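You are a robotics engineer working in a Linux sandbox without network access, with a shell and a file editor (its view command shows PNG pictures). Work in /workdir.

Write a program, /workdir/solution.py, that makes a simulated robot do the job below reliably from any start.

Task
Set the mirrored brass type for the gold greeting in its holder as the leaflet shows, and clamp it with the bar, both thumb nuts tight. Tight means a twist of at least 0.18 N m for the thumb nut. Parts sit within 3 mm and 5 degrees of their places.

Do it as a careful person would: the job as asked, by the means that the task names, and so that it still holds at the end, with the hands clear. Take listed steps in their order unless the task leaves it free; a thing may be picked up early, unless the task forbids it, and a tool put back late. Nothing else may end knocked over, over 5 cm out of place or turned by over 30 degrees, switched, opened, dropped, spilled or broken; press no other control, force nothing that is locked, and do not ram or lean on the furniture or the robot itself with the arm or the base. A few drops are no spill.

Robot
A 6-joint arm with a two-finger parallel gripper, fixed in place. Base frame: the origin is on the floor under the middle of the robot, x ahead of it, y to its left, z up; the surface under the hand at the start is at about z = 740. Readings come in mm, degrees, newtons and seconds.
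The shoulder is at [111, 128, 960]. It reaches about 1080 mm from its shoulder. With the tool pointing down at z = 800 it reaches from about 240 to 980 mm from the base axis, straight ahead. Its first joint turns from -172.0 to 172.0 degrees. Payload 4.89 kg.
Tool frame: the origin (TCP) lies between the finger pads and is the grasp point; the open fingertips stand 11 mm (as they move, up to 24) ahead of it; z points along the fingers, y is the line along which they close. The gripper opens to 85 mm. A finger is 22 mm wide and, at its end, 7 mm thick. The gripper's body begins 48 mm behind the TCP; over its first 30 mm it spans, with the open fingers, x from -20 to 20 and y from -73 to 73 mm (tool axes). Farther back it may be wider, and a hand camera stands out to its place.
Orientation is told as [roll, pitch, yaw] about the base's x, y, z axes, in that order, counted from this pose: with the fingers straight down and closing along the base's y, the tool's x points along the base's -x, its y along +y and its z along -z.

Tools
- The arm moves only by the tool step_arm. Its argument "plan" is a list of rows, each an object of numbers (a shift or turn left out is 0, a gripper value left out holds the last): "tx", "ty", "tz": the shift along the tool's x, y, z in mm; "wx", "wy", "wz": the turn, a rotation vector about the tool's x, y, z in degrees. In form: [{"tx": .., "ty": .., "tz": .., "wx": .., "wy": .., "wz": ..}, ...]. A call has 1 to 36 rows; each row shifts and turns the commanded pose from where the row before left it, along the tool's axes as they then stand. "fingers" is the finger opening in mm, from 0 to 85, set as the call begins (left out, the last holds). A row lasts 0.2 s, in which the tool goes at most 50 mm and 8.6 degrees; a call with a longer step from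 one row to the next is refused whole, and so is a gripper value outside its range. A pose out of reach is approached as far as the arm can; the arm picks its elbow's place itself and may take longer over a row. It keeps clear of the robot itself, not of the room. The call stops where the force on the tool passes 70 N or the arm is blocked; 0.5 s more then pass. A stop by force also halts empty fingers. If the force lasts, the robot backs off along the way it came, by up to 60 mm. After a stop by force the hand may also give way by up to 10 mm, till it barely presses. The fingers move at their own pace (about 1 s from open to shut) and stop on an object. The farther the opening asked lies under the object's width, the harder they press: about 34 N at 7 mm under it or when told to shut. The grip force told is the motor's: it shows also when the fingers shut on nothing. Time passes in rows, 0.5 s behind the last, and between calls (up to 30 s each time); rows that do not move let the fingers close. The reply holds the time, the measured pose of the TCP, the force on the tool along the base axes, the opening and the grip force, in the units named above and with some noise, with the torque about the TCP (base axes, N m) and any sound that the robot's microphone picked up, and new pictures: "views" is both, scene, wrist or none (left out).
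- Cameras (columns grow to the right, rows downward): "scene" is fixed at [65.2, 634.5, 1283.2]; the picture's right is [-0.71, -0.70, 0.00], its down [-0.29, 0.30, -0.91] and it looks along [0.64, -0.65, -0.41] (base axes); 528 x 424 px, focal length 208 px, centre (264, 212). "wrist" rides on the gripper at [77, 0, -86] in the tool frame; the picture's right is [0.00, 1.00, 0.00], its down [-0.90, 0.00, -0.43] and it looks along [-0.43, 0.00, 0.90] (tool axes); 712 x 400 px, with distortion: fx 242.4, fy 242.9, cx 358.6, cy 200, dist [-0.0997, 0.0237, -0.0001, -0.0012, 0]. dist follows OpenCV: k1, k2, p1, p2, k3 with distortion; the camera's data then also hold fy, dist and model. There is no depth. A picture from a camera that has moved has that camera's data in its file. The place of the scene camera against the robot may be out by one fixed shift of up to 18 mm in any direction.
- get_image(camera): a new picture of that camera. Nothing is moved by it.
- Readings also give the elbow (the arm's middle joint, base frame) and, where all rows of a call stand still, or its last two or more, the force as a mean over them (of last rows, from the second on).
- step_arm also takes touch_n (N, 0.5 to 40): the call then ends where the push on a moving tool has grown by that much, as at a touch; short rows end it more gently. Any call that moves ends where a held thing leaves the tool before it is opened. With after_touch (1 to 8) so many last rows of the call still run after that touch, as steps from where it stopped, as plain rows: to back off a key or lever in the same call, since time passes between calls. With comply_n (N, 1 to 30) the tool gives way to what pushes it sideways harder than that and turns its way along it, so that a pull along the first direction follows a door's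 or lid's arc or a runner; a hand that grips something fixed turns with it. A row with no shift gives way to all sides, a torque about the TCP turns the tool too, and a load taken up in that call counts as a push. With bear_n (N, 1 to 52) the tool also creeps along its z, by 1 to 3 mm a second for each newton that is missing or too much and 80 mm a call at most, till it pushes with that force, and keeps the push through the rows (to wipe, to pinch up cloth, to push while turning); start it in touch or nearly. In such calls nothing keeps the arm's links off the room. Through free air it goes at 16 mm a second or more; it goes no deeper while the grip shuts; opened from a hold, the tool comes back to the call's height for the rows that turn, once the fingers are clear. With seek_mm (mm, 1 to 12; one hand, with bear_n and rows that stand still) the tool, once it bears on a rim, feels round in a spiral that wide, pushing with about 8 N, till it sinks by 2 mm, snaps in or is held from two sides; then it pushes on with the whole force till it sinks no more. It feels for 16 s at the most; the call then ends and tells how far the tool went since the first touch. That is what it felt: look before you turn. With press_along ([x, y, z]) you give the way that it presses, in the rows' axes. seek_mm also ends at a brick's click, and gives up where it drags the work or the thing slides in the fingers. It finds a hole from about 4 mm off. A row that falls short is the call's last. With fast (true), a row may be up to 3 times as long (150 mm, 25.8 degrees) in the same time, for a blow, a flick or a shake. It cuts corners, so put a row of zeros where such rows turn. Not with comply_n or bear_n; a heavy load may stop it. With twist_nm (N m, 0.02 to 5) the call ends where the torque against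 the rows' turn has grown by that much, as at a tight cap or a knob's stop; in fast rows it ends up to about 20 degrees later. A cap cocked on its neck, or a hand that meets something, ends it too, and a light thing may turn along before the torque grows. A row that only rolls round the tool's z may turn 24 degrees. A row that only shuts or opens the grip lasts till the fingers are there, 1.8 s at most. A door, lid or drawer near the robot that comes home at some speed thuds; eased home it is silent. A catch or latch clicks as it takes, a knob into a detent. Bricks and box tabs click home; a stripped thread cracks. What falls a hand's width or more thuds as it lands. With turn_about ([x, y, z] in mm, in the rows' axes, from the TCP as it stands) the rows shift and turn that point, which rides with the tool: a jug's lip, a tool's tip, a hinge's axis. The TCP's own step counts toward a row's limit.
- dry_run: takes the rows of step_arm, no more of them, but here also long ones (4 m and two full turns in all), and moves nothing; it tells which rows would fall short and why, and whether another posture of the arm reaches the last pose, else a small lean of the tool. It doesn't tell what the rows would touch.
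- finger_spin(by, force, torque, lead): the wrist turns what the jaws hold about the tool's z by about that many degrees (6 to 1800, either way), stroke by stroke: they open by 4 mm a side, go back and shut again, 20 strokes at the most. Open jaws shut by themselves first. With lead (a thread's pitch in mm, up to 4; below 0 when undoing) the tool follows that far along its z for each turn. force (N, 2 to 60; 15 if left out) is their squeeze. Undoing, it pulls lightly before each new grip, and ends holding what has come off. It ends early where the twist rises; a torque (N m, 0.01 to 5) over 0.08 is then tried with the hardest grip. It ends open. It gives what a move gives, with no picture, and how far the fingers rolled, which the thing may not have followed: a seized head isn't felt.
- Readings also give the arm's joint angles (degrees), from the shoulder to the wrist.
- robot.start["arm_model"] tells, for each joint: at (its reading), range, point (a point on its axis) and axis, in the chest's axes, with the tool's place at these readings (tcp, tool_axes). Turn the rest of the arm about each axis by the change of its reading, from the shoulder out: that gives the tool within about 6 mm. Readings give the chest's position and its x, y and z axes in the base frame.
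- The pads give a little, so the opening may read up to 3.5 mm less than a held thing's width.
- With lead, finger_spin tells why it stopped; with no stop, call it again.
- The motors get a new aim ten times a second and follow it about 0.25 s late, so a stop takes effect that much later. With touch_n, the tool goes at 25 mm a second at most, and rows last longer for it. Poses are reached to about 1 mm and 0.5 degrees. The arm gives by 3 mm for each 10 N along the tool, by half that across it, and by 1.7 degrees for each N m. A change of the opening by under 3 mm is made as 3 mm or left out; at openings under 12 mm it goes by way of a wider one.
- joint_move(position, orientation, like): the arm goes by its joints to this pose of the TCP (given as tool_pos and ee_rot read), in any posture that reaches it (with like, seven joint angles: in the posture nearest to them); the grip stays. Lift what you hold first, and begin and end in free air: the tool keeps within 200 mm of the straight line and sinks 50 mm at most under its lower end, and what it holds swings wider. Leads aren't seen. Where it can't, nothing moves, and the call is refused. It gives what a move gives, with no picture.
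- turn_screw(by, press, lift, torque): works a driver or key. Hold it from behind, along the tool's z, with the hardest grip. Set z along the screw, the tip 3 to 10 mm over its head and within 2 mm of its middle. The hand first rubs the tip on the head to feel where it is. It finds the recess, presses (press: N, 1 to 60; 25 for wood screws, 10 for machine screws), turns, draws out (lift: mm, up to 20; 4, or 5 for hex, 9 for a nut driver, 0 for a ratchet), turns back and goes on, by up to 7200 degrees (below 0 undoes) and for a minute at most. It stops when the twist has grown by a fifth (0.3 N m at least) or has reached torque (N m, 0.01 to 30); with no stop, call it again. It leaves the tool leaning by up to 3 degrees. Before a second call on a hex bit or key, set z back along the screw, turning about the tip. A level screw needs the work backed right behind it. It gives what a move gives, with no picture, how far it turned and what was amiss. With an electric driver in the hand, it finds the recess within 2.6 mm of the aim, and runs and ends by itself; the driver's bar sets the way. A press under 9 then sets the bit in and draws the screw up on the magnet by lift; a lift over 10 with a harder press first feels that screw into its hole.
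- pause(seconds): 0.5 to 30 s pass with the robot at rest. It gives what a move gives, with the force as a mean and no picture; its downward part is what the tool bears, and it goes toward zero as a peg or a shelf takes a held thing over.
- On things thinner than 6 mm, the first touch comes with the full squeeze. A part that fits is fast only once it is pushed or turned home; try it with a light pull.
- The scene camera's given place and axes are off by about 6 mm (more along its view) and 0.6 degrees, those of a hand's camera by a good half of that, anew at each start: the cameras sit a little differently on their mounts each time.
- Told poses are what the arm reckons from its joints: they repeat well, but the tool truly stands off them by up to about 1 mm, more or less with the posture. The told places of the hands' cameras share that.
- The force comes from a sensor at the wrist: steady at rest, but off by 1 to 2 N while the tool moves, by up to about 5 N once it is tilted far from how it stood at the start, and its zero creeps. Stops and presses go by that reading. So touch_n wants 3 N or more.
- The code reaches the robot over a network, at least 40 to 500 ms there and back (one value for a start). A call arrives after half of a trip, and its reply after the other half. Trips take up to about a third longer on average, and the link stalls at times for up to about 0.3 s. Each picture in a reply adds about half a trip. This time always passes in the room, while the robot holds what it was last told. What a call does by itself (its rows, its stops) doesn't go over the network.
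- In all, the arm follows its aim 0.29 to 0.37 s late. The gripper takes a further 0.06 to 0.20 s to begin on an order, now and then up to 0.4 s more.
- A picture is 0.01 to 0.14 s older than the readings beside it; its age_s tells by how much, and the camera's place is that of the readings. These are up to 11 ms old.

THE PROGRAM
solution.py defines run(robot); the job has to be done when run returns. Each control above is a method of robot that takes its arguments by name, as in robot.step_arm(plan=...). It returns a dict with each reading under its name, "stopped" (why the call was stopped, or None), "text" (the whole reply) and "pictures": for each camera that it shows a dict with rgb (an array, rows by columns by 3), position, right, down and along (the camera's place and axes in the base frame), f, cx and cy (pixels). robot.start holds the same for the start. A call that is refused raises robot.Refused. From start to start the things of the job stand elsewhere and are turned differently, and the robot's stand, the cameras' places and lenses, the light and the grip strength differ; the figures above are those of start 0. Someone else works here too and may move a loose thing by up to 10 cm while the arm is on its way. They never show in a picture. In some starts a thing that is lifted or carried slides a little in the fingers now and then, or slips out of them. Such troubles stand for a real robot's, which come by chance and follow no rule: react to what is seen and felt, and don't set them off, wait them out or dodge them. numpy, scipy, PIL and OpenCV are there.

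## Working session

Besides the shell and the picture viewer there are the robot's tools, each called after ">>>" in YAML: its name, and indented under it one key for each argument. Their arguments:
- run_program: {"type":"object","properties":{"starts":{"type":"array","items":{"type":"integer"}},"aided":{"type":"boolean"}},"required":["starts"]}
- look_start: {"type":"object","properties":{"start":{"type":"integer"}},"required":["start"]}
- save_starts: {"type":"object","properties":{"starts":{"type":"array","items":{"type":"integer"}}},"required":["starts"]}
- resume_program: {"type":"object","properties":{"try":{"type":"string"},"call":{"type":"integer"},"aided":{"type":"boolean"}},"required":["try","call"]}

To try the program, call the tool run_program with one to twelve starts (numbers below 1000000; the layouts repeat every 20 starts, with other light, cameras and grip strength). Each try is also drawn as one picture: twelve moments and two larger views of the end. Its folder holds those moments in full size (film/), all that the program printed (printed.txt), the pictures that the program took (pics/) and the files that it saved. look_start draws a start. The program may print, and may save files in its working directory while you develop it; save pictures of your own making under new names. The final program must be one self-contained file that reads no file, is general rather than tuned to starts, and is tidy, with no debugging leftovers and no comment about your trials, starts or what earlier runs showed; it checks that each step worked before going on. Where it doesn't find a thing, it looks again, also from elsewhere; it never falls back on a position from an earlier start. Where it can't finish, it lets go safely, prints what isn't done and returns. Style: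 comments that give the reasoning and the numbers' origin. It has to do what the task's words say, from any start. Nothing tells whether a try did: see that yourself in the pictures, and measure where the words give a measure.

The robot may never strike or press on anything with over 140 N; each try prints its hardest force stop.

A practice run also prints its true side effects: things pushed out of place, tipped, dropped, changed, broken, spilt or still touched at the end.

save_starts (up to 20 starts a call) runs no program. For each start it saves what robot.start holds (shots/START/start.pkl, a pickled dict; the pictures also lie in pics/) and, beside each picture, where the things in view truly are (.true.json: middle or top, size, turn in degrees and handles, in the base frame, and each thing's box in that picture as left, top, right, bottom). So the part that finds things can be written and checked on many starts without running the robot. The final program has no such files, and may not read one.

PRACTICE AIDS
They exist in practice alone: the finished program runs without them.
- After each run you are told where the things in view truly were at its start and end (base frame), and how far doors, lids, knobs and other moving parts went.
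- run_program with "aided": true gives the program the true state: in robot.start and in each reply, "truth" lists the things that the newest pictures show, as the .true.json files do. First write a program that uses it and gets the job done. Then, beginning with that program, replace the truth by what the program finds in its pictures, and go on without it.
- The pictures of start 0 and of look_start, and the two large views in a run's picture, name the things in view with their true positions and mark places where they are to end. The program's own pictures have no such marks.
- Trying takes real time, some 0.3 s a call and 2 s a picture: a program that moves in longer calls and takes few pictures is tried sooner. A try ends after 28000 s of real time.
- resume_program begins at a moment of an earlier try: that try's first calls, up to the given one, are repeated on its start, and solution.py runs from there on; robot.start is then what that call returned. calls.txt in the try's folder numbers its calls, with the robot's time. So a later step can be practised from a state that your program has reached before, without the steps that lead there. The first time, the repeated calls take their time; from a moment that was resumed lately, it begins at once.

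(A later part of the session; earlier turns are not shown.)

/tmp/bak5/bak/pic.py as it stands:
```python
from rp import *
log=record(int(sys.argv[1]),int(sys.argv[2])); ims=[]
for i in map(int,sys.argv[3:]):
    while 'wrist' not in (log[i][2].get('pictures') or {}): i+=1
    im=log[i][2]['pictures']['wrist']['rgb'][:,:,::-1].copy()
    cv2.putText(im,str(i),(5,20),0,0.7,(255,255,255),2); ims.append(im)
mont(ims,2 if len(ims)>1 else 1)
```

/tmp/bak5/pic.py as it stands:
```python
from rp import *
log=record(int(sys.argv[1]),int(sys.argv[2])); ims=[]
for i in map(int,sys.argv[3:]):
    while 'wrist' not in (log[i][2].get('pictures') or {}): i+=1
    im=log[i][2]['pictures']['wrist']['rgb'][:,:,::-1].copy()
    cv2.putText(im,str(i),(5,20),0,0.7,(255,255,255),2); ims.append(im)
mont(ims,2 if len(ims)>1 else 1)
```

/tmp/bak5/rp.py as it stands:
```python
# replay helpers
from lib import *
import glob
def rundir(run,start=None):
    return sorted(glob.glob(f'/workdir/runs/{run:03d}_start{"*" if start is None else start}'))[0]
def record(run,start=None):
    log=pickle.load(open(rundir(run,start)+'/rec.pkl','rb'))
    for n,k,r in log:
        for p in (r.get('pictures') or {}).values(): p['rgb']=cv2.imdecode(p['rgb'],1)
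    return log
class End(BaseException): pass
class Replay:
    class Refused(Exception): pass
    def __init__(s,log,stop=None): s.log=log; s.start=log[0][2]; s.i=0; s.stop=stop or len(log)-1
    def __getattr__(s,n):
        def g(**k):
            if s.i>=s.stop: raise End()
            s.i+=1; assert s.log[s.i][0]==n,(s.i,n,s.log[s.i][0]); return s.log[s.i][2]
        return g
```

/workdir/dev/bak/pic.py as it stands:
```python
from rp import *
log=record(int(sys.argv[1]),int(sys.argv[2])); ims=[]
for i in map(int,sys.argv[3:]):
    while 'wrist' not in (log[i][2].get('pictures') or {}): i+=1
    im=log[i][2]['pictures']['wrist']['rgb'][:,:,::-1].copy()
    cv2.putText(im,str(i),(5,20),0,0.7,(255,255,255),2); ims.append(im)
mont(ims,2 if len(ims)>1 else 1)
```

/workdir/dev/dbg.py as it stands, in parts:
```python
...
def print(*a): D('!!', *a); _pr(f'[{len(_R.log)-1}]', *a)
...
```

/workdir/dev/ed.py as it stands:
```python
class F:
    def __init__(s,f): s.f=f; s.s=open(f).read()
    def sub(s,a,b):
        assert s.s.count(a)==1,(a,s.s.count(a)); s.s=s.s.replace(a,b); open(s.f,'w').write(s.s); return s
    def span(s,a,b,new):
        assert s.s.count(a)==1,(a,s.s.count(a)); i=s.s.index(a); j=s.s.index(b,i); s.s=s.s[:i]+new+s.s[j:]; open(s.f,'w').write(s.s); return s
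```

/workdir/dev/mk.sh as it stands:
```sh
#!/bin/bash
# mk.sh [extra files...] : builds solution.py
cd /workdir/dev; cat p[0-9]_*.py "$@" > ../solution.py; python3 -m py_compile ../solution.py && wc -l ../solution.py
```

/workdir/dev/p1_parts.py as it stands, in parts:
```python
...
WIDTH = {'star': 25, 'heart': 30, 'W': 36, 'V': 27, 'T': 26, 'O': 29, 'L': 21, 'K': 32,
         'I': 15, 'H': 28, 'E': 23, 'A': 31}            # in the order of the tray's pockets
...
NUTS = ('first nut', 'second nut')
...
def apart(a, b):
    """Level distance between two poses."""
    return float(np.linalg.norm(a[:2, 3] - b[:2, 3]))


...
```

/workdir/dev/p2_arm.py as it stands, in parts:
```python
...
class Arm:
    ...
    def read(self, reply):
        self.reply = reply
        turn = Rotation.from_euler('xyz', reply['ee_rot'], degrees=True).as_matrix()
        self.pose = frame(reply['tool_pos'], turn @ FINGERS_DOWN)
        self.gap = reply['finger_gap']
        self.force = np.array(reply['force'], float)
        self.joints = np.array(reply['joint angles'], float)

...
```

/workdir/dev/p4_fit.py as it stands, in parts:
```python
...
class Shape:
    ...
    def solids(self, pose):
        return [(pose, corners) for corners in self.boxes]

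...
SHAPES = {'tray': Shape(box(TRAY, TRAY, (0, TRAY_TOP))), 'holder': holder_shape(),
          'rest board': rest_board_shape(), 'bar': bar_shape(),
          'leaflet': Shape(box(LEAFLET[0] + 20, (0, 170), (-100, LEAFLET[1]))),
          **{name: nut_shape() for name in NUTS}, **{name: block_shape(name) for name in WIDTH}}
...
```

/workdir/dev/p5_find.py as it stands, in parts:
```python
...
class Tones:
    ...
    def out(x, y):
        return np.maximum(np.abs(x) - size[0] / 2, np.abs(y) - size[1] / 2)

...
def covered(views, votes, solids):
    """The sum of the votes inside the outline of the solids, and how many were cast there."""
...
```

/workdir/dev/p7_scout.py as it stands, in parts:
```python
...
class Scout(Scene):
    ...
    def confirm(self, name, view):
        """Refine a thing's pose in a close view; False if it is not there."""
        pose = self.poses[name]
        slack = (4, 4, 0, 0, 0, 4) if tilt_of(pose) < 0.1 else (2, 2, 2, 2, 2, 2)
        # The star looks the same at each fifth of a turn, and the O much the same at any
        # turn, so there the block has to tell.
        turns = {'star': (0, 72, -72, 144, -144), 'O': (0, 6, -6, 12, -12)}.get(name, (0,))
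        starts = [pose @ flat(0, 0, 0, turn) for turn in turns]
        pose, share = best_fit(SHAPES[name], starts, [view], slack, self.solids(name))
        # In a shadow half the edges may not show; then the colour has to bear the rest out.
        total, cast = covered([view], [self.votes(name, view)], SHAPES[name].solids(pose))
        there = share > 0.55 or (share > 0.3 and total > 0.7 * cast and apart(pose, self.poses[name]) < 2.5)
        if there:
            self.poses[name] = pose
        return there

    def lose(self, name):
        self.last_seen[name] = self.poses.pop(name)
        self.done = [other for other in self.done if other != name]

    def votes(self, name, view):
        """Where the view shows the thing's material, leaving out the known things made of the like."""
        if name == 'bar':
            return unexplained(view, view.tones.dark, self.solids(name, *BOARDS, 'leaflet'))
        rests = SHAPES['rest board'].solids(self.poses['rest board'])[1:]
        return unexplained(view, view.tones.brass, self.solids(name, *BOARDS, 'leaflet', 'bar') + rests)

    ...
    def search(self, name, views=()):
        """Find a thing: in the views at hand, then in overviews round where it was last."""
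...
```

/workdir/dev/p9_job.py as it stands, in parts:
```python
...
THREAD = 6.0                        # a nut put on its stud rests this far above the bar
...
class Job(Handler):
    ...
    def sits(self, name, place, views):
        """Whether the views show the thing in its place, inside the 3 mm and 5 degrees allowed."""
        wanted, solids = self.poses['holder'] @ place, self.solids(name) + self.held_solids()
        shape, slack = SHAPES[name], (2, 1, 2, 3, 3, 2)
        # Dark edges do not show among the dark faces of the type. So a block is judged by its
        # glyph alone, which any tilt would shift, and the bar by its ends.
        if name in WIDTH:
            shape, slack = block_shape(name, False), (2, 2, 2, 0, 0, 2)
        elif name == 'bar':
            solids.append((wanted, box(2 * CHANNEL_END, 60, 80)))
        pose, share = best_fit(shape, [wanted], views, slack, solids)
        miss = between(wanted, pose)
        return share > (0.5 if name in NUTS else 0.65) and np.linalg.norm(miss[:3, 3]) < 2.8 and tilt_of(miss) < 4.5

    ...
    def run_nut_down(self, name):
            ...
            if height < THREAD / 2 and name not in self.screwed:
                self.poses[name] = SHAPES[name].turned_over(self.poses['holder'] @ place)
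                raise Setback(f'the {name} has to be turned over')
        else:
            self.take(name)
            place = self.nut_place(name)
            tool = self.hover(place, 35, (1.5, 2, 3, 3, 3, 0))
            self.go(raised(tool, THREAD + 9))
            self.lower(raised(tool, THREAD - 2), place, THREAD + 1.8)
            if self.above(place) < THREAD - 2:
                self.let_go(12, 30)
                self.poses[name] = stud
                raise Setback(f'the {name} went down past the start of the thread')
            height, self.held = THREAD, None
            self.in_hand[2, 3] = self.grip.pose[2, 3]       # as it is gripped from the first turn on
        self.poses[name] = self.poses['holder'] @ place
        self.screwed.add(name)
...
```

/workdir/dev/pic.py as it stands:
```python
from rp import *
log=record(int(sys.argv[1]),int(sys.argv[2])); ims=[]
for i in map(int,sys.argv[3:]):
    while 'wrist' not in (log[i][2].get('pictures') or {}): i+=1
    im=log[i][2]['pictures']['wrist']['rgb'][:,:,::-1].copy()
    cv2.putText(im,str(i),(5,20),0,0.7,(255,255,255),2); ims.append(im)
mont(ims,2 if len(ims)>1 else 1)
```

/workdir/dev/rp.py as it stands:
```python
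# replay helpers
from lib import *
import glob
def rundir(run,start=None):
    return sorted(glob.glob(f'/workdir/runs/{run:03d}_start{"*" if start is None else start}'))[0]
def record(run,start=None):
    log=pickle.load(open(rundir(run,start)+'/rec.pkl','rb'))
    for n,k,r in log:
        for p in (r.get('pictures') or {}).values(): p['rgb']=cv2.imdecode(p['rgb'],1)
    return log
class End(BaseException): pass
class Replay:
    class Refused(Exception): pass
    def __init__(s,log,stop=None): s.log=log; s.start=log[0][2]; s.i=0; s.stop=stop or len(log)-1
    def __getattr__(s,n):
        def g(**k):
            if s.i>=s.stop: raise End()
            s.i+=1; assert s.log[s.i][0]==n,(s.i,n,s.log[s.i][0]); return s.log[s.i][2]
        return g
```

```bash
cd /workdir/dev && cat lg.py; python3 lg.py 36 3 195-232 | cut -c1-170; echo; python3 lg.py 36 19 105-125 278-284 | cut -c1-170; echo; python3 lg.py 36 16 212-250 | cut -c1-170
```

```text
import sys,re,glob
# lg.py run start from to : part of a log
d=sorted(glob.glob(f'/workdir/runs/{int(sys.argv[1]):03d}_start{sys.argv[2]}'))[0]
L=open(d+'/log.txt').read().split('\n'); rs=[tuple(map(int,a.split('-'))) for a in sys.argv[3:]]
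for l in L:
    m=re.match(r'\[(\d+)\]',l)
    if m and any(a<=int(m[1])<=b for a,b in rs): print(re.sub(' +',' ',l)[:150])
[195] fit sits E [ 0.2 0.1 0.1 0. 0. -0. ] 1.00
[195] set_block heart 0 t 547.20
[195] grip [ 0. 0. 37.8] lean 0.00 44.00 True at [482.1 389. 747. ]
[197] fit confirm heart [-0.5 0.2 0. 0. 0. 0.1] 0.74
[203] STOP step_arm stopped in row 12: the held thing left the tool; the commanded pose is 0.02 10.20
[203] !! Setback: stopped in row 12: the held thing left the tool; the commanded pose is now the measured one
[203] recover t 569.60
[205] search heart t 571.90
[206] examine heart [518.3 350.9 768. ] t 574.10
[209] find_pose [517.6 351.2 752.1] tilt 1.53 yaw -107.24 share 0.61 vote 0.4722735
[209] fit examine ['heart'] [ 0.1 0.2 0. 0. -0. -0.2] 0.60
[209] review t 585.30
[211] set_block heart 1 t 601.20
[211] grip [ 0. 0. 37.8] lean 0.00 44.00 True at [518.1 350.8 752. ]
[212] fit confirm heart [-0. 0.1 0. 0. 0. -0.2] 0.52
[212] !! Setback: the heart is not where it was
[212] recover t 604.40
[214] search heart t 607.10
[215] examine heart [518. 350.9 768. ] t 609.20
[218] find_pose [517.6 351. 752. ] tilt 1.39 yaw -106.93 share 0.62 vote 0.4651427
[218] fit examine ['heart'] [ 0.1 0.2 0. -0. 0. -0.1] 0.62
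[218] review t 620.50
[220] set_block heart 2 t 635.20
[220] grip [ 0. 0. 37.8] lean 0.00 44.00 True at [518.1 350.6 752. ]
[221] fit confirm heart [-0.4 -0.3 0. 0. 0. -0.5] 0.54
[221] !! Setback: the heart is not where it was
[221] recover t 638.40
[223] search heart t 641.10
[224] examine heart [518.2 350.9 768. ] t 643.10
[227] find_pose [517.7 351.1 752. ] tilt 1.44 yaw -107.15 share 0.63 vote 0.4629396
[227] fit examine ['heart'] [ 0.1 0.2 0. 0. 0. -0.1] 0.62
[227] review t 654.60
[229] set_block heart 3 t 670.60
[229] grip [ 0. 0. 37.8] lean 0.00 44.00 True at [518.1 350.7 752. ]
[230] fit confirm heart [-0. 0.1 0. 0. 0. -0.5] 0.51
[230] !! Setback: the heart is not where it was
[230] recover t 673.80
[232] search heart t 676.50

[106] fit sits L [ 0.8 -0.3 -0.2 0. 0. 0.1] 1.00
[106] set_block O 0 t 304.10
[106] grip [ 0. 0. 37.8] lean 0.00 44.00 True at [445.2 566.3 740. ]
[107] fit confirm O [-0.3 -0.1 0. 0. 0. 20.5] 0.79
[107] grip [ 0. 0. 37.8] lean 0.00 44.00 True at [444.9 566.4 740. ]
[108] fit confirm O [-0.5 -0.2 0. 0. 0. 1.4] 0.77
[111] !! Setback: the O is not in the fingers
[111] recover t 319.80
[113] search O t 322.60
[114] examine O [412.3 638.2 756. ] t 326.00
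[117] find_pose [411.9 638.2 739.6] tilt 0.57 yaw -34.57 share 0.86 vote 0.56035876
[117] fit examine ['O'] [-0. 0.1 -0. 0. 0. 0.1] 0.87
[117] review t 336.90
[119] set_block O 1 t 349.50
[119] grip [ 0. 0. 37.8] lean 0.00 44.00 True at [412. 638.5 740. ]
[120] fit confirm O [ 0.1 -0.1 0. 0. -0. 0. ] 0.86
[279] review t 1034.90
[283] fit sits bar [-0.2 -1.2 -1.4 0.5 -0. -0.1] 0.64
[283] fit sits first nut [-0.3 0.3 -0.1 -0.8 0.4 -0. ] 0.87
[283] fit sits second nut [ 0.1 -0.2 -0.5 -0.6 0.5 -0. ] 0.82
[284] !! Not done: bar not in place

[217] fit hover second nut [-0.1 -1. 0. -0.6 0.4 0. ] 0.70
[219] feel True [0.3 0. 8. ] yaw 120.10 F [ 0.3 -0.1 1. ] M [-0.3 0.3 0.1] gap 25.20
[220] STOP step_arm stopped in row 6: it sank and bears again, or is held from two sides; 0.02 30.00
[220] seek True [0.5 0.1 7.8] yaw 120.10 F [-0.4 -0.6 2.2] M [-0.2 -0.5 0.2] gap 25.20
[220] !! Setback: the second nut stops 8 mm above its place
[220] recover t 793.50
[222] run_nut_down second nut t 796.10
[223] fit hover second nut [-0.2 0. -1.6 0.2 0.5 0. ] 0.63
[225] feel True [0.1 0. 8.1] yaw 120.11 F [-0.8 -0.6 1.2] M [ 0.9 -0.8 0.1] gap 25.20
[226] STOP step_arm stopped in row 6: it sank and bears again, or is held from two sides; -0.03 29.50
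[226] seek True [ 0.2 -0. 7.9] yaw 119.71 F [ 0.6 -0.6 1.8] M [-0.5 0.3 -0.3] gap 25.20
[226] !! Setback: the second nut stops 8 mm above its place
[226] recover t 807.90
[228] STOP step_arm stopped in row 3: the held thing left the tool; the commanded pose is -0.01 23.80
[228] !! Setback: stopped in row 3: the held thing left the tool; the commanded pose is now the measured one
[228] recover t 810.30
[230] search second nut t 812.70
[231] examine second nut [664. 240.4 758. ] t 815.00
[234] find_pose [655.8 236.6 777.3] tilt 0.37 yaw 28.49 share 0.80 vote 0.9807486
[234] fit examine ['second nut'] [ 0.5 -0.1 0. 0. 0. -0.1] 0.23
[234] run_nut_down second nut t 826.60
[235] fit reach_nut ['second nut'] [ 0.2 -0. 7.5 0. 0. 0. ] 0.87
[235] fit reach_nut ['second nut'] [0.1 0. 2.9 0. 0. 0. ] 0.88
[238] STOP finger_spin 360.00 -0.01 0.10
[240] STOP finger_spin 900.00 0.00 0.00
[242] STOP finger_spin 900.00 0.01 0.10
[244] STOP finger_spin the twist at the wrist rose to the torque asked for 104.00 0.01 0.00
[245] fit sits second nut [ 0.1 -0. 0.7 -1.2 1.2 -0. ] 0.77
[245] tighten_nut second nut t 1021.70
[246] fit reach_nut ['second nut'] [ 0. -0. 1.6 0. 0. 0. ] 0.78
[246] fit reach_nut ['second nut'] [-0.1 -0. -2.9 0. 0. 0. ] 0.79
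```

```bash
cd /workdir/dev && python3 pic.py 36 3 208 209 211 212
```

```text
(no output)
```

View /tmp/m.png

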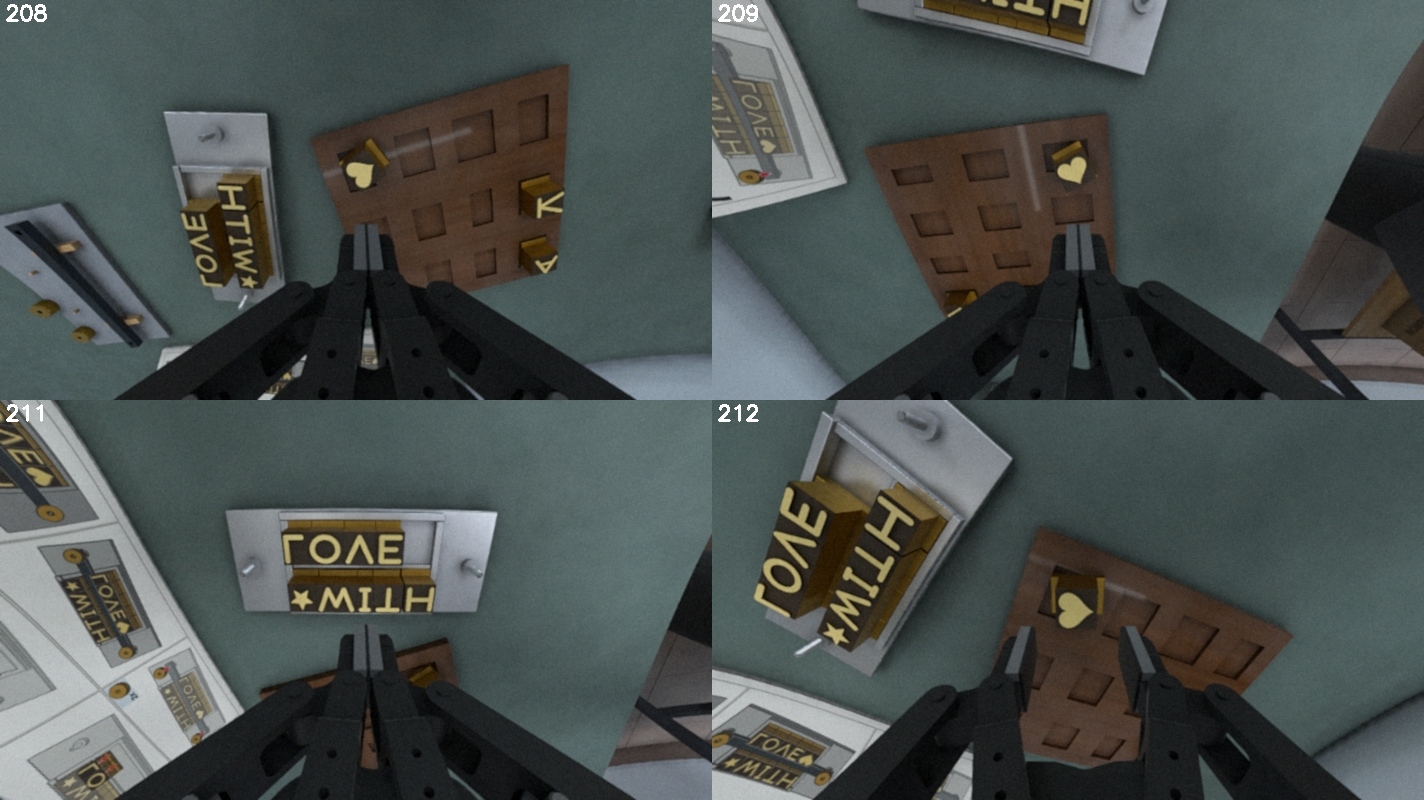

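```bash
cd /workdir/dev && cat > stats.py <<'EOF'
import re,glob,sys,numpy as np
for d in sorted(sum((glob.glob(f'/workdir/runs/{int(r):03d}_*') for r in sys.argv[1:]),[])):
    L=open(d+'/log.txt').read().split('\n'); step=None; z={'set_block':[],'run_nut_down':[],'fit_bar':[]}; last=None; conf=[]; hov=[]; bar=[]; nut=[]; grip=0
    for l in L:
        w=l.split()
        if len(w)<2: continue
        if w[1] in z or w[1]=='put_down': step=w[1]
        num=lambda s:[float(x) for x in re.findall(r'-?\d+\.?\d*',s)]
        if w[1] in('feel','seek') and step in z: last=num(l.split(']',1)[1])[2]
        if ('fit sits' in l or 'finger_spin' in l) and last is not None and step in z: z[step].append(last); last=None
        if 'fit confirm' in l: conf.append(float(w[-1]))
        if 'fit hover' in l: hov.append(float(w[-1]))
        if 'fit sits bar' in l: bar.append(float(w[-1]))
        if re.search('fit sits .* nut',l): nut.append(float(w[-1]))
        if 'STOP step_arm' in l and '0.26' in l: grip=float(w[-1])
    b=z['set_block']
    print(d[14:],'blk %.1f %.1f %.1f'%(min(b),np.median(b),max(b)),'bar',z['fit_bar'],'nut',z['run_nut_down'],'conf',sorted(conf)[:2],'hov',sorted(hov)[:2],'sitsbar',bar,'nut',min(nut or [0]),'grip',grip)
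EOF
python3 stats.py 35 36; grep -h 'sits bar' ../runs/02[4-9]*/log.txt ../runs/03[0-3]*/log.txt | cut -c1-90; python3 lg.py 36 5 154-172; python3 lg.py 36 16 212-219
```

```text
035_start10 blk -0.7 0.1 0.7 bar [19.0] nut [5.8] conf [0.0, 0.72] hov [0.81, 0.82] sitsbar [0.91, 0.67] nut 0.8 grip 25.3
035_start11 blk -0.5 -0.2 0.6 bar [17.9] nut [5.8] conf [0.69, 0.75] hov [0.8, 0.81] sitsbar [0.97, 0.84] nut 0.81 grip 38.9
035_start12 blk -0.5 0.1 0.4 bar [18.2] nut [6.9] conf [0.68, 0.73] hov [0.79, 0.82] sitsbar [0.97, 0.76] nut 0.8 grip 35.8
035_start13 blk -0.4 0.3 0.7 bar [18.2] nut [5.8, 5.8] conf [0.76, 0.78] hov [0.83, 0.86] sitsbar [0.88, 0.75] nut 0.8 grip 37.4
035_start14 blk -1.5 -0.6 -0.2 bar [18.1] nut [5.2] conf [0.69, 0.74] hov [0.78, 0.79] sitsbar [0.94, 0.75] nut 0.79 grip 38.5
035_start15 blk -0.4 0.4 2.0 bar [19.4] nut [7.1, 6.2] conf [0.65, 0.69] hov [0.77, 0.78] sitsbar [0.81, 0.76] nut 0.8 grip 28.6
036_start1 blk -0.4 0.1 0.7 bar [18.9] nut [4.2, 6.7] conf [0.72, 0.73] hov [0.58, 0.81] sitsbar [0.97, 0.79] nut 0.72 grip 23.5
036_start16 blk 0.4 1.0 1.8 bar [19.5] nut [7.9] conf [0.67, 0.72] hov [0.63, 0.7] sitsbar [0.89, 0.76] nut 0.77 grip 29.7
036_start17 blk -1.2 -0.6 -0.4 bar [17.5] nut [5.6] conf [0.68, 0.68] hov [0.78, 0.82] sitsbar [0.88, 0.78] nut 0.84 grip 28.8
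036_start18 blk -0.3 0.2 0.9 bar [19.3] nut [5.5, 6.1] conf [0.7, 0.7] hov [0.69, 0.74] sitsbar [0.92, 0.69] nut 0.87 grip 44.8
036_start19 blk -1.2 -0.3 0.2 bar [17.5] nut [5.5] conf [0.67, 0.7] hov [0.75, 0.8] sitsbar [0.91, 0.64] nut 0.82 grip 42.1
036_start3 blk -0.4 0.0 0.7 bar [] nut [] conf [0.51, 0.51] hov [0.78, 0.79] sitsbar [] nut 0 grip 0
036_start4 blk -0.1 0.5 1.2 bar [19.7] nut [5.6] conf [0.75, 0.76] hov [0.75, 0.81] sitsbar [0.89, 0.69] nut 0.77 grip 27.7
036_start5 blk 0.1 0.7 1.9 bar [18.5] nut [] conf [0.72, 0.73] hov [0.27, 0.75] sitsbar [0.94, 0.79] nut 0.78 grip 43.7
[113]    fit sits bar [ 0.3 -0.3 -0.1 -0.1  0.1 -0. ] 0.94
[15]    fit sits bar [ 0.4 -0.   0.2 -0.1 -0.1 -0.1] 0.93
[15]    fit sits bar [-0.1  0.1  0.2  0.6 -0.1  0.3] 0.95
[157] fit hover E [ 0.4 -0. 0.8 -0. -0.2 0.1] 0.81
[157] fit follow_holder [-1. 0.4 -0.2 0. 0. -0.2] 0.78
[159] feel False [-2.1 -0.3 11.1] yaw -0.01 F [ 0.3 0.8 -2.8] M [-1.1 0.7 0.3] gap 28.00
[160] feel True [-2. -0.4 3.4] yaw -0.01 F [ 0.5 0.2 -0.3] M [-0.4 0.5 0.2] gap 28.00
[161] seek False [-1.6 -0.2 4.1] yaw 0.81 F [-2. -4. 6.7] M [-0.4 -0.5 -0.3] gap 28.00
[161] !! Setback: the E stops 4 mm above its place
[161] recover t 501.40
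[163] review t 504.50
[165] fit follow_holder [ 1.4 -0.3 0.3 0. 0. 0.1] 0.92
[165] set_block E 1 t 515.70
[166] fit hover E [-0.7 -0.1 -4.9 0.1 -5.2 0.7] 0.27
[166] fit hover E [-0.2 0. -7.4 0.1 3.2 0.2] 0.76
[166] fit follow_holder [-1.2 0.1 -0.3 0. 0. -0.1] 0.74
[168] feel False [-1.8 0.4 12.2] yaw -0.20 F [ 0.1 0.1 -2. ] M [-0.1 0.1 0.1] gap 28.00
[169] feel True [-2.1 -0.2 1.3] yaw -0.20 F [ 0.4 0.6 -0.6] M [-1. -0.1 0. ] gap 28.00
[171] feel False [ 1.9 -0.1 4. ] yaw -0.10 F [-0.3 -0.6 -2.2] M [-1.2 -0.1 0.1] gap 28.00
[172] feel True [ 2.2 -0.2 1.9] yaw -0.20 F [-0.2 0.6 -2.3] M [-0.7 -0.3 0.1] gap 28.00
[217] fit hover second nut [-0.1 -1. 0. -0.6 0.4 0. ] 0.70
[219] feel True [0.3 0. 8. ] yaw 120.10 F [ 0.3 -0.1 1. ] M [-0.3 0.3 0.1] gap 25.20
```

```bash
cd /workdir/dev && python3 - <<'EOF'
from ed import F
F('p7_scout.py').span("        # In a shadow half the edges may not show","    def lose(","""        # In a shadow, or dark on dark, half the edges may not show; then the colour has to bear
        # the rest out. The dark face round a glyph takes up to half of a block's votes.
        total, cast = covered([view], [self.votes(name, view)], SHAPES[name].solids(pose))
        coloured = total > (0.1 if name in WIDTH else 0.7) * cast
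        if share > 0.55 or (share > 0.3 and coloured and apart(pose, self.poses[name]) < 2.5):
            self.poses[name] = pose
            return True
        # What a search has found again in the same place is there, however badly it shows from here.
        return name in self.last_seen and apart(self.last_seen[name], self.poses[name]) < 2

""")
F('p9_job.py').sub("share > (0.5 if name in NUTS else 0.65)","share > (0.65 if name in WIDTH else 0.5)").sub("place, THREAD + 1.8)","place, THREAD + 2.6)")
EOF
./mk.sh dbg.py
```

```text
2045 ../solution.py
```

>>> run_program:
  starts: [3,100,101,102,103,104,105,106,107,108]

```text
start 3: the program ran to its end; ended at 1448 s after 392 calls; force stops 0; side effects: none; picture: runs/037_start3/film.png
truly, at the start (base frame, mm): type holder middle [663.0, 270.0, 760.0], turned -149.0 degrees; brass star block middle [528.0, 351.0, 763.0], turned -39.0 degrees; letter w block middle [435.0, 427.0, 763.0], turned -39.0 degrees; letter i block middle [632.0, 479.0, 763.0], turned -39.0 degrees; letter t block middle [580.0, 415.0, 763.0], turned -39.0 degrees; letter h block middle [586.0, 517.0, 763.0], turned -39.0 degrees; letter l block middle [487.0, 491.0, 763.0], turned -39.0 degrees; letter o block middle [534.0, 453.0, 763.0], turned -39.0 degrees; letter v block middle [389.0, 465.0, 763.0], turned -39.0 degrees; letter e block middle [539.0, 554.0, 763.0], turned -39.0 degrees; brass heart block middle [482.0, 389.0, 763.0], turned -39.0 degrees; clamp bar middle [881.0, 133.0, 764.0], turned 46.0 degrees; thumb nut middle [1008.0, 132.0, 755.0], turned -34.0 degrees; thumb nut middle [971.0, 77.0, 755.0], turned 146.0 degrees
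truly, at the end (base frame, mm): type holder middle [663.0, 270.0, 760.0], turned -149.0 degrees; brass star block middle [697.0, 317.0, 768.0], turned 31.0 degrees; letter w block middle [671.0, 301.0, 768.0], turned 31.0 degrees; letter i block middle [649.0, 288.0, 768.0], turned 31.0 degrees; letter t block middle [632.0, 277.0, 768.0], turned 31.0 degrees; letter h block middle [608.0, 263.0, 768.0], turned 31.0 degrees; letter l block middle [722.0, 279.0, 768.0], turned 31.0 degrees; letter o block middle [700.0, 267.0, 768.0], turned 31.0 degrees; letter v block middle [676.0, 252.0, 768.0], turned 31.0 degrees; letter e block middle [655.0, 239.0, 768.0], turned 31.0 degrees; brass heart block middle [632.0, 226.0, 768.0], turned 31.0 degrees; clamp bar middle [663.0, 270.0, 765.0], turned 31.0 degrees; thumb nut middle [573.0, 216.0, 776.0], turned -142.0 degrees; thumb nut middle [753.0, 324.0, 776.0], turned -27.0 degrees; type board middle [510.0, 472.0, 746.0], turned -39.0 degrees; leaflet middle [905.0, 466.0, 873.0], turned -45.0 degrees
[176] Setback: stopped in row 13: the held thing left the tool; the commanded pose is now the measured one
[392] The type is set and clamped, both nuts tight.

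start 100: the program ran to its end; ended at 1226 s after 324 calls; force stops 0; side effects: none; picture: runs/037_start100/film.png
truly, at the start (base frame, mm): type holder middle [686.0, 180.0, 760.0], turned 17.0 degrees; brass star block middle [510.0, 228.0, 756.0], turned -132.0 degrees; letter w block middle [441.0, 377.0, 763.0], turned -45.0 degrees; letter i block middle [434.0, 304.0, 756.0], turned 43.0 degrees; letter t block middle [583.0, 350.0, 763.0], turned -45.0 degrees; letter h block middle [599.0, 450.0, 763.0], turned -45.0 degrees; letter l block middle [499.0, 435.0, 763.0], turned -45.0 degrees; letter o block middle [541.0, 392.0, 763.0], turned -45.0 degrees; letter v block middle [398.0, 419.0, 763.0], turned -45.0 degrees; letter e block middle [556.0, 493.0, 763.0], turned -45.0 degrees; brass heart block middle [483.0, 334.0, 763.0], turned -45.0 degrees; clamp bar middle [874.0, 49.0, 764.0], turned 44.0 degrees; thumb nut middle [883.0, 135.0, 751.0], turned -102.0 degrees; thumb nut middle [1034.0, 71.0, 752.0], turned 170.0 degrees
truly, at the end (base frame, mm): type holder middle [686.0, 180.0, 760.0], turned 17.0 degrees; brass star block middle [731.0, 217.0, 768.0], turned 17.0 degrees; letter w block middle [702.0, 208.0, 768.0], turned 17.0 degrees; letter i block middle [677.0, 201.0, 768.0], turned 17.0 degrees; letter t block middle [658.0, 195.0, 768.0], turned 17.0 degrees; letter h block middle [632.0, 187.0, 768.0], turned 17.0 degrees; letter l block middle [746.0, 175.0, 768.0], turned 17.0 degrees; letter o block middle [722.0, 167.0, 768.0], turned 17.0 degrees; letter v block middle [695.0, 159.0, 768.0], turned 17.0 degrees; letter e block middle [671.0, 152.0, 768.0], turned 17.0 degrees; brass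 heart block middle [646.0, 145.0, 768.0], turned 17.0 degrees; clamp bar middle [686.0, 180.0, 765.0], turned 17.0 degrees; thumb nut middle [787.0, 211.0, 776.0], turned -52.0 degrees; thumb nut middle [586.0, 150.0, 776.0], turned 70.0 degrees; leaflet middle [910.0, 398.0, 873.0], turned -45.0 degrees; clamp board middle [894.0, 28.0, 749.0], turned -46.0 degrees
[31] Setback: the star sat askew in the fingers
[108] Setback: stopped in row 4: the held thing left the tool; the commanded pose is now the measured one
[324] The type is set and clamped, both nuts tight.

start 101: the program ran to its end; ended at 1076 s after 277 calls; force stops 0; side effects: none; picture: runs/037_start101/film.png
truly, at the start (base frame, mm): type holder middle [666.0, 190.0, 760.0], turned 35.0 degrees; brass star block middle [505.0, 256.0, 763.0], turned -55.0 degrees; letter w block middle [436.0, 355.0, 763.0], turned -55.0 degrees; letter i block middle [639.0, 351.0, 763.0], turned -55.0 degrees; letter t block middle [572.0, 304.0, 763.0], turned -55.0 degrees; letter h block middle [605.0, 400.0, 763.0], turned -55.0 degrees; letter l block middle [503.0, 402.0, 763.0], turned -55.0 degrees; letter o block middle [538.0, 353.0, 763.0], turned -55.0 degrees; letter v block middle [402.0, 404.0, 763.0], turned -55.0 degrees; letter e block middle [570.0, 449.0, 763.0], turned -55.0 degrees; brass heart block middle [471.0, 306.0, 763.0], turned -55.0 degrees; clamp bar middle [862.0, 61.0, 764.0], turned 43.0 degrees; orange t-shirt middle [143.0, 664.0, 776.0], its own corners (two of the hem, then the upper outer ends) [[203.0, 611.0, 745.0], [146.0, 656.0, 745.0], [178.0, 768.0, 745.0], [128.0, 571.0, 745.0]], the middle of its top edge [100.0, 739.0, 749.0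], 20% lying open; garment tub middle [152.0, 668.0, 782.0], turned 45.0 degrees; letter k block middle [469.0, 451.0, 763.0], turned -55.0 degrees; type board middle [521.0, 377.0, 746.0], turned -55.0 degrees
truly, at the end (base frame, mm): type holder middle [666.0, 190.0, 760.0], turned 35.0 degrees; brass star block middle [697.0, 239.0, 768.0], turned 35.0 degrees; letter w block middle [672.0, 222.0, 768.0], turned 35.0 degrees; letter i block middle [651.0, 207.0, 768.0], turned 35.0 degrees; letter t block middle [634.0, 195.0, 768.0], turned 35.0 degrees; letter h block middle [611.0, 179.0, 768.0], turned 35.0 degrees; letter l block middle [724.0, 203.0, 768.0], turned 35.0 degrees; letter o block middle [704.0, 189.0, 768.0], turned 35.0 degrees; letter v block middle [681.0, 173.0, 768.0], turned 35.0 degrees; letter e block middle [660.0, 159.0, 768.0], turned 35.0 degrees; brass heart block middle [638.0, 143.0, 768.0], turned 35.0 degrees; clamp bar middle [666.0, 189.0, 765.0], turned 35.0 degrees; thumb nut middle [752.0, 250.0, 776.0], turned -92.0 degrees; thumb nut middle [580.0, 130.0, 776.0], turned -6.0 degrees; type board middle [521.0, 377.0, 746.0], turned -55.0 degrees; leaflet middle [905.0, 396.0, 873.0], turned -45.0 degrees
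[277] The type is set and clamped, both nuts tight.

start 102: the program ran to its end; ended at 1083 s after 274 calls; force stops 0; side effects: none; picture: runs/037_start102/film.png
truly, at the start (base frame, mm): type holder middle [682.0, 309.0, 760.0], turned 75.0 degrees; brass star block middle [485.0, 430.0, 763.0], turned -45.0 degrees; letter w block middle [401.0, 516.0, 763.0], turned -45.0 degrees; letter i block middle [601.0, 546.0, 763.0], turned -45.0 degrees; letter t block middle [543.0, 488.0, 763.0], turned -45.0 degrees; letter h block middle [559.0, 589.0, 763.0], turned -45.0 degrees; letter l block middle [459.0, 573.0, 763.0], turned -45.0 degrees; letter o block middle [501.0, 531.0, 763.0], turned -45.0 degrees; letter v block middle [358.0, 558.0, 763.0], turned -45.0 degrees; letter e block middle [517.0, 631.0, 763.0], turned -45.0 degrees; brass heart block middle [443.0, 473.0, 763.0], turned -45.0 degrees; clamp bar middle [866.0, 209.0, 764.0], turned 45.0 degrees; thumb nut middle [883.0, 94.0, 755.0], turned 102.0 degrees; thumb nut middle [907.0, 310.0, 755.0], turned -42.0 degrees; letter k block middle [416.0, 616.0, 763.0], turned -45.0 degrees; type board middle [480.0, 552.0, 746.0], turned -45.0 degrees
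truly, at the end (base frame, mm): type holder middle [682.0, 309.0, 760.0], turned 75.0 degrees; brass star block middle [675.0, 366.0, 768.0], turned 75.0 degrees; letter w block middle [667.0, 337.0, 768.0], turned 75.0 degrees; letter i block middle [660.0, 312.0, 768.0], turned 75.0 degrees; letter t block middle [655.0, 292.0, 768.0], turned 75.0 degrees; letter h block middle [648.0, 266.0, 768.0], turned 75.0 degrees; letter l block middle [718.0, 356.0, 768.0], turned 75.0 degrees; letter o block middle [712.0, 332.0, 768.0], turned 75.0 degrees; letter v block middle [705.0, 305.0, 768.0], turned 74.0 degrees; letter e block middle [698.0, 281.0, 768.0], turned 74.0 degrees; brass heart block middle [691.0, 255.0, 768.0], turned 74.0 degrees; clamp bar middle [683.0, 308.0, 765.0], turned 75.0 degrees; thumb nut middle [710.0, 410.0, 776.0], turned 149.0 degrees; thumb nut middle [655.0, 208.0, 776.0], turned -154.0 degrees; clamp board middle [887.0, 187.0, 749.0], turned -45.0 degrees; leaflet middle [875.0, 552.0, 873.0], turned -42.0 degrees
[170] Setback: the bar is not in the fingers
[172] Setback: stopped in row 3: the held thing left the tool; the commanded pose is now the measured one
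[274] The type is set and clamped, both nuts tight.

start 103: the program ran to its end; ended at 1242 s after 322 calls; force stops 0; side effects: none; picture: runs/037_start103/film.png
truly, at the start (base frame, mm): type holder middle [663.0, 270.0, 760.0], turned -149.0 degrees; brass star block middle [528.0, 351.0, 763.0], turned -39.0 degrees; letter w block middle [435.0, 427.0, 763.0], turned -39.0 degrees; letter i block middle [632.0, 479.0, 763.0], turned -39.0 degrees; letter t block middle [580.0, 415.0, 763.0], turned -39.0 degrees; letter h block middle [586.0, 517.0, 763.0], turned -39.0 degrees; letter l block middle [487.0, 491.0, 763.0], turned -39.0 degrees; letter o block middle [534.0, 453.0, 763.0], turned -39.0 degrees; letter v block middle [389.0, 465.0, 763.0], turned -39.0 degrees; letter e block middle [539.0, 554.0, 763.0], turned -39.0 degrees; brass heart block middle [482.0, 389.0, 763.0], turned -39.0 degrees; clamp bar middle [881.0, 133.0, 764.0], turned 46.0 degrees; type board middle [510.0, 472.0, 746.0], turned -39.0 degrees; letter k block middle [441.0, 529.0, 763.0], turned -39.0 degrees
truly, at the end (base frame, mm): type holder middle [663.0, 270.0, 760.0], turned -149.0 degrees; brass star block middle [697.0, 317.0, 768.0], turned 31.0 degrees; letter w block middle [671.0, 301.0, 768.0], turned 31.0 degrees; letter i block middle [649.0, 288.0, 768.0], turned 31.0 degrees; letter t block middle [631.0, 277.0, 768.0], turned 31.0 degrees; letter h block middle [607.0, 263.0, 768.0], turned 31.0 degrees; letter l block middle [722.0, 280.0, 768.0], turned 31.0 degrees; letter o block middle [700.0, 267.0, 768.0], turned 31.0 degrees; letter v block middle [676.0, 252.0, 768.0], turned 31.0 degrees; letter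 e block middle [655.0, 239.0, 768.0], turned 31.0 degrees; brass heart block middle [632.0, 226.0, 768.0], turned 31.0 degrees; clamp bar middle [663.0, 269.0, 765.0], turned 31.0 degrees; thumb nut middle [573.0, 216.0, 776.0], turned -86.0 degrees; thumb nut middle [753.0, 324.0, 776.0], turned 170.0 degrees; type board middle [510.0, 472.0, 746.0], turned -39.0 degrees; leaflet middle [905.0, 466.0, 873.0], turned -45.0 degrees
[75] Setback: stopped in row 4: the held thing left the tool; the commanded pose is now the measured one
[322] The type is set and clamped, both nuts tight.

start 104: the program ran to its end; ended at 1168 s after 304 calls; force stops 0; side effects: none; picture: runs/037_start104/film.png
truly, at the start (base frame, mm): type holder middle [626.0, 293.0, 760.0], turned 94.0 degrees; brass star block middle [451.0, 396.0, 763.0], turned -48.0 degrees; letter w block middle [371.0, 486.0, 763.0], turned -48.0 degrees; letter i block middle [574.0, 505.0, 763.0], turned -48.0 degrees; letter t block middle [513.0, 450.0, 763.0], turned -48.0 degrees; letter h block middle [534.0, 550.0, 763.0], turned -48.0 degrees; letter l block middle [433.0, 540.0, 763.0], turned -48.0 degrees; letter o block middle [473.0, 495.0, 763.0], turned -48.0 degrees; letter v block middle [332.0, 530.0, 763.0], turned -48.0 degrees; letter e block middle [494.0, 595.0, 763.0], turned -48.0 degrees; brass heart block middle [411.0, 441.0, 763.0], turned -48.0 degrees; clamp bar middle [847.0, 168.0, 764.0], turned 47.0 degrees; thumb nut middle [932.0, 191.0, 755.0], turned 40.0 degrees; thumb nut middle [978.0, 165.0, 755.0], turned 139.0 degrees; clamp board middle [869.0, 147.0, 749.0], turned -43.0 degrees
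truly, at the end (base frame, mm): type holder middle [626.0, 293.0, 760.0], turned 94.0 degrees; brass star block middle [600.0, 345.0, 768.0], turned 94.0 degrees; letter w block middle [602.0, 314.0, 768.0], turned 94.0 degrees; letter i block middle [604.0, 289.0, 768.0], turned 94.0 degrees; letter t block middle [605.0, 269.0, 768.0], turned 93.0 degrees; letter h block middle [607.0, 242.0, 768.0], turned 94.0 degrees; letter l block middle [645.0, 350.0, 768.0], turned 94.0 degrees; letter o block middle [647.0, 325.0, 768.0], turned 94.0 degrees; letter v block middle [648.0, 297.0, 768.0], turned 94.0 degrees; letter e block middle [650.0, 272.0, 768.0], turned 93.0 degrees; brass heart block middle [651.0, 245.0, 768.0], turned 93.0 degrees; clamp bar middle [627.0, 293.0, 765.0], turned 94.0 degrees; thumb nut middle [619.0, 398.0, 776.0], turned 85.0 degrees; thumb nut middle [633.0, 188.0, 776.0], turned -114.0 degrees; leaflet middle [870.0, 502.0, 873.0], turned -45.0 degrees; type board middle [453.0, 518.0, 746.0], turned -48.0 degrees
[25] Setback: stopped in row 22: the held thing left the tool; the commanded pose is now the measured one
[304] The type is set and clamped, both nuts tight.

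start 105: the program ran to its end; ended at 1160 s after 287 calls; force stops 0; side effects: none; picture: runs/037_start105/film.png
truly, at the start (base frame, mm): type holder middle [712.0, 275.0, 760.0], turned 67.0 degrees; brass star block middle [561.0, 398.0, 763.0], turned -45.0 degrees; letter w block middle [476.0, 483.0, 763.0], turned -45.0 degrees; letter i block middle [740.0, 511.0, 756.0], turned -32.0 degrees; letter t block middle [619.0, 456.0, 763.0], turned -45.0 degrees; letter h block middle [634.0, 556.0, 763.0], turned -45.0 degrees; letter l block middle [534.0, 541.0, 763.0], turned -45.0 degrees; letter o block middle [576.0, 499.0, 763.0], turned -45.0 degrees; letter v block middle [433.0, 525.0, 763.0], turned -45.0 degrees; letter e block middle [592.0, 599.0, 763.0], turned -45.0 degrees; brass heart block middle [518.0, 441.0, 763.0], turned -45.0 degrees; clamp bar middle [902.0, 173.0, 764.0], turned 45.0 degrees; thumb nut middle [1030.0, 183.0, 755.0], turned -151.0 degrees; thumb nut middle [951.0, 66.0, 752.0], turned -165.0 degrees
truly, at the end (base frame, mm): type holder middle [712.0, 275.0, 760.0], turned 67.0 degrees; brass star block middle [711.0, 333.0, 768.0], turned 67.0 degrees; letter w block middle [700.0, 305.0, 768.0], turned 67.0 degrees; letter i block middle [690.0, 281.0, 768.0], turned 67.0 degrees; letter t block middle [682.0, 262.0, 768.0], turned 67.0 degrees; letter h block middle [672.0, 237.0, 768.0], turned 67.0 degrees; letter l block middle [754.0, 317.0, 768.0], turned 67.0 degrees; letter o block middle [744.0, 294.0, 768.0], turned 67.0 degrees; letter v block middle [733.0, 268.0, 768.0], turned 67.0 degrees; letter e block middle [724.0, 245.0, 768.0], turned 67.0 degrees; brass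 heart block middle [713.0, 221.0, 768.0], turned 67.0 degrees; clamp bar middle [712.0, 275.0, 765.0], turned 67.0 degrees; thumb nut middle [671.0, 178.0, 776.0], turned 101.0 degrees; thumb nut middle [752.0, 372.0, 776.0], turned 95.0 degrees; clamp board middle [923.0, 152.0, 749.0], turned -45.0 degrees; leaflet middle [931.0, 516.0, 873.0], turned -44.0 degrees
[287] The type is set and clamped, both nuts tight.

start 106: the program ran to its end; ended at 1010 s after 274 calls; force stops 0; side effects: none; picture: runs/037_start106/film.png
truly, at the start (base frame, mm): type holder middle [683.0, -271.0, 760.0], turned 86.0 degrees; brass star block middle [504.0, -48.0, 763.0], turned -98.0 degrees; letter w block middle [521.0, 71.0, 763.0], turned -98.0 degrees; letter i block middle [666.0, -72.0, 763.0], turned -98.0 degrees; letter t block middle [585.0, -60.0, 763.0], turned -98.0 degrees; letter h block middle [674.0, -12.0, 763.0], turned -98.0 degrees; letter l block middle [602.0, 59.0, 763.0], turned -98.0 degrees; letter o block middle [593.0, -1.0, 763.0], turned -98.0 degrees; letter v block middle [530.0, 130.0, 763.0], turned -98.0 degrees; letter e block middle [683.0, 47.0, 763.0], turned -98.0 degrees; brass heart block middle [512.0, 11.0, 763.0], turned -98.0 degrees; clamp bar middle [610.0, -488.0, 764.0], turned 6.0 degrees; thumb nut middle [563.0, -530.0, 755.0], turned -161.0 degrees; thumb nut middle [732.0, -566.0, 755.0], turned 136.0 degrees
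truly, at the end (base frame, mm): type holder middle [683.0, -271.0, 760.0], turned 86.0 degrees; brass star block middle [664.0, -216.0, 768.0], turned 86.0 degrees; letter w block middle [662.0, -247.0, 768.0], turned 86.0 degrees; letter i block middle [661.0, -272.0, 768.0], turned 86.0 degrees; letter t block middle [659.0, -292.0, 768.0], turned 86.0 degrees; letter h block middle [658.0, -319.0, 768.0], turned 86.0 degrees; letter l block middle [709.0, -217.0, 768.0], turned 86.0 degrees; letter o block middle [708.0, -242.0, 768.0], turned 86.0 degrees; letter v block middle [706.0, -270.0, 768.0], turned 86.0 degrees; letter e block middle [704.0, -295.0, 768.0], turned 86.0 degrees; brass heart block middle [702.0, -321.0, 768.0], turned 86.0 degrees; clamp bar middle [684.0, -271.0, 765.0], turned 86.0 degrees; thumb nut middle [690.0, -166.0, 776.0], turned -124.0 degrees; thumb nut middle [676.0, -375.0, 776.0], turned 21.0 degrees; leaflet middle [868.0, -254.0, 873.0], turned -92.0 degrees; clamp board middle [613.0, -518.0, 749.0], turned -84.0 degrees
[97] Setback: stopped in row 4: the held thing left the tool; the commanded pose is now the measured one
[274] The type is set and clamped, both nuts tight.

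start 107: the program ran to its end; ended at 1476 s after 410 calls; force stops 0; side effects: none; picture: runs/037_start107/film.png
truly, at the start (base frame, mm): type holder middle [613.0, -282.0, 760.0], turned 23.0 degrees; brass star block middle [485.0, -116.0, 763.0], turned -92.0 degrees; letter w block middle [489.0, 4.0, 763.0], turned -92.0 degrees; letter i block middle [649.0, -121.0, 763.0], turned -92.0 degrees; letter t block middle [567.0, -118.0, 763.0], turned -92.0 degrees; letter h block middle [651.0, -61.0, 763.0], turned -92.0 degrees; letter l block middle [735.0, -14.0, 750.0], turned -4.0 degrees; letter o block middle [569.0, -58.0, 763.0], turned -92.0 degrees; letter v block middle [491.0, 64.0, 763.0], turned -92.0 degrees; letter e block middle [653.0, -1.0, 763.0], turned -92.0 degrees; brass heart block middle [487.0, -56.0, 763.0], turned -92.0 degrees; clamp bar middle [626.0, -519.0, 764.0], turned -6.0 degrees; thumb nut middle [613.0, -606.0, 755.0], turned -45.0 degrees; thumb nut middle [555.0, -575.0, 755.0], turned -64.0 degrees; clamp board middle [622.0, -549.0, 749.0], turned -96.0 degrees; type board middle [570.0, -29.0, 746.0], turned -92.0 degrees
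truly, at the end (base frame, mm): type holder middle [613.0, -282.0, 760.0], turned 23.0 degrees; brass star block middle [653.0, -241.0, 768.0], turned 23.0 degrees; letter w block middle [625.0, -252.0, 768.0], turned 23.0 degrees; letter i block middle [602.0, -262.0, 768.0], turned 23.0 degrees; letter t block middle [583.0, -270.0, 768.0], turned 23.0 degrees; letter h block middle [558.0, -281.0, 768.0], turned 23.0 degrees; letter l block middle [673.0, -281.0, 768.0], turned 23.0 degrees; letter o block middle [650.0, -291.0, 768.0], turned 23.0 degrees; letter v block middle [624.0, -302.0, 768.0], turned 23.0 degrees; letter e block middle [601.0, -312.0, 768.0], turned 23.0 degrees; brass heart block middle [576.0, -322.0, 768.0], turned 23.0 degrees; clamp bar middle [613.0, -283.0, 765.0], turned 23.0 degrees; thumb nut middle [710.0, -241.0, 776.0], turned 0.0 degrees; thumb nut middle [516.0, -323.0, 776.0], turned 89.0 degrees; leaflet middle [872.0, -317.0, 873.0], turned -89.0 degrees; type board middle [570.0, -29.0, 746.0], turned -92.0 degrees
[100] Setback: stopped in row 5: the held thing left the tool; the commanded pose is now the measured one
[114] Setback: stopped in row 5: the held thing left the tool; the commanded pose is now the measured one
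[174] Setback: stopped in row 16: the held thing left the tool; the commanded pose is now the measured one
[278] Setback: stopped in row 8: the held thing left the tool; the commanded pose is now the measured one
[295] Setback: the second nut went down past the start of the thread
[300] Setback: the second nut has to be turned over
[309] Setback: stopped in row 7: the held thing left the tool; the commanded pose is now the measured one
[410] The type is set and clamped, both nuts tight.

start 108: the program ran to its end; ended at 1170 s after 294 calls; force stops 0; side effects: none; picture: runs/037_start108/film.png
truly, at the start (base frame, mm): type holder middle [415.0, 553.0, 760.0], turned -65.0 degrees; brass star block middle [122.0, 473.0, 756.0], turned 90.0 degrees; letter w block middle [95.0, 528.0, 763.0], turned 0.0 degrees; letter i block middle [215.0, 692.0, 763.0], turned 0.0 degrees; letter t block middle [215.0, 610.0, 763.0], turned 0.0 degrees; letter h block middle [155.0, 692.0, 763.0], turned 0.0 degrees; letter l block middle [95.0, 610.0, 763.0], turned 0.0 degrees; letter o block middle [155.0, 610.0, 763.0], turned 0.0 degrees; letter v block middle [35.0, 528.0, 763.0], turned 0.0 degrees; letter e block middle [95.0, 692.0, 763.0], turned 0.0 degrees; brass heart block middle [155.0, 528.0, 763.0], turned 0.0 degrees; clamp bar middle [616.0, 623.0, 764.0], turned 90.0 degrees; thumb nut middle [730.0, 635.0, 751.0], turned -30.0 degrees; thumb nut middle [558.0, 745.0, 746.0], turned -13.0 degrees
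truly, at the end (base frame, mm): type holder middle [415.0, 553.0, 760.0], turned -65.0 degrees; brass star block middle [372.0, 591.0, 768.0], turned 115.0 degrees; letter w block middle [385.0, 564.0, 768.0], turned 115.0 degrees; letter i block middle [396.0, 541.0, 768.0], turned 115.0 degrees; letter t block middle [405.0, 522.0, 768.0], turned 115.0 degrees; letter h block middle [416.0, 498.0, 768.0], turned 115.0 degrees; letter l block middle [411.0, 612.0, 768.0], turned 115.0 degrees; letter o block middle [422.0, 590.0, 768.0], turned 115.0 degrees; letter v block middle [434.0, 564.0, 768.0], turned 115.0 degrees; letter e block middle [445.0, 542.0, 768.0], turned 115.0 degrees; brass heart block middle [456.0, 518.0, 768.0], turned 115.0 degrees; clamp bar middle [416.0, 553.0, 765.0], turned 115.0 degrees; thumb nut middle [370.0, 648.0, 776.0], turned 55.0 degrees; thumb nut middle [460.0, 458.0, 776.0], turned -67.0 degrees; clamp board middle [646.0, 622.0, 749.0], turned 0.0 degrees; leaflet middle [410.0, 870.0, 873.0], turned 0.0 degrees
[294] The type is set and clamped, both nuts tight.
```

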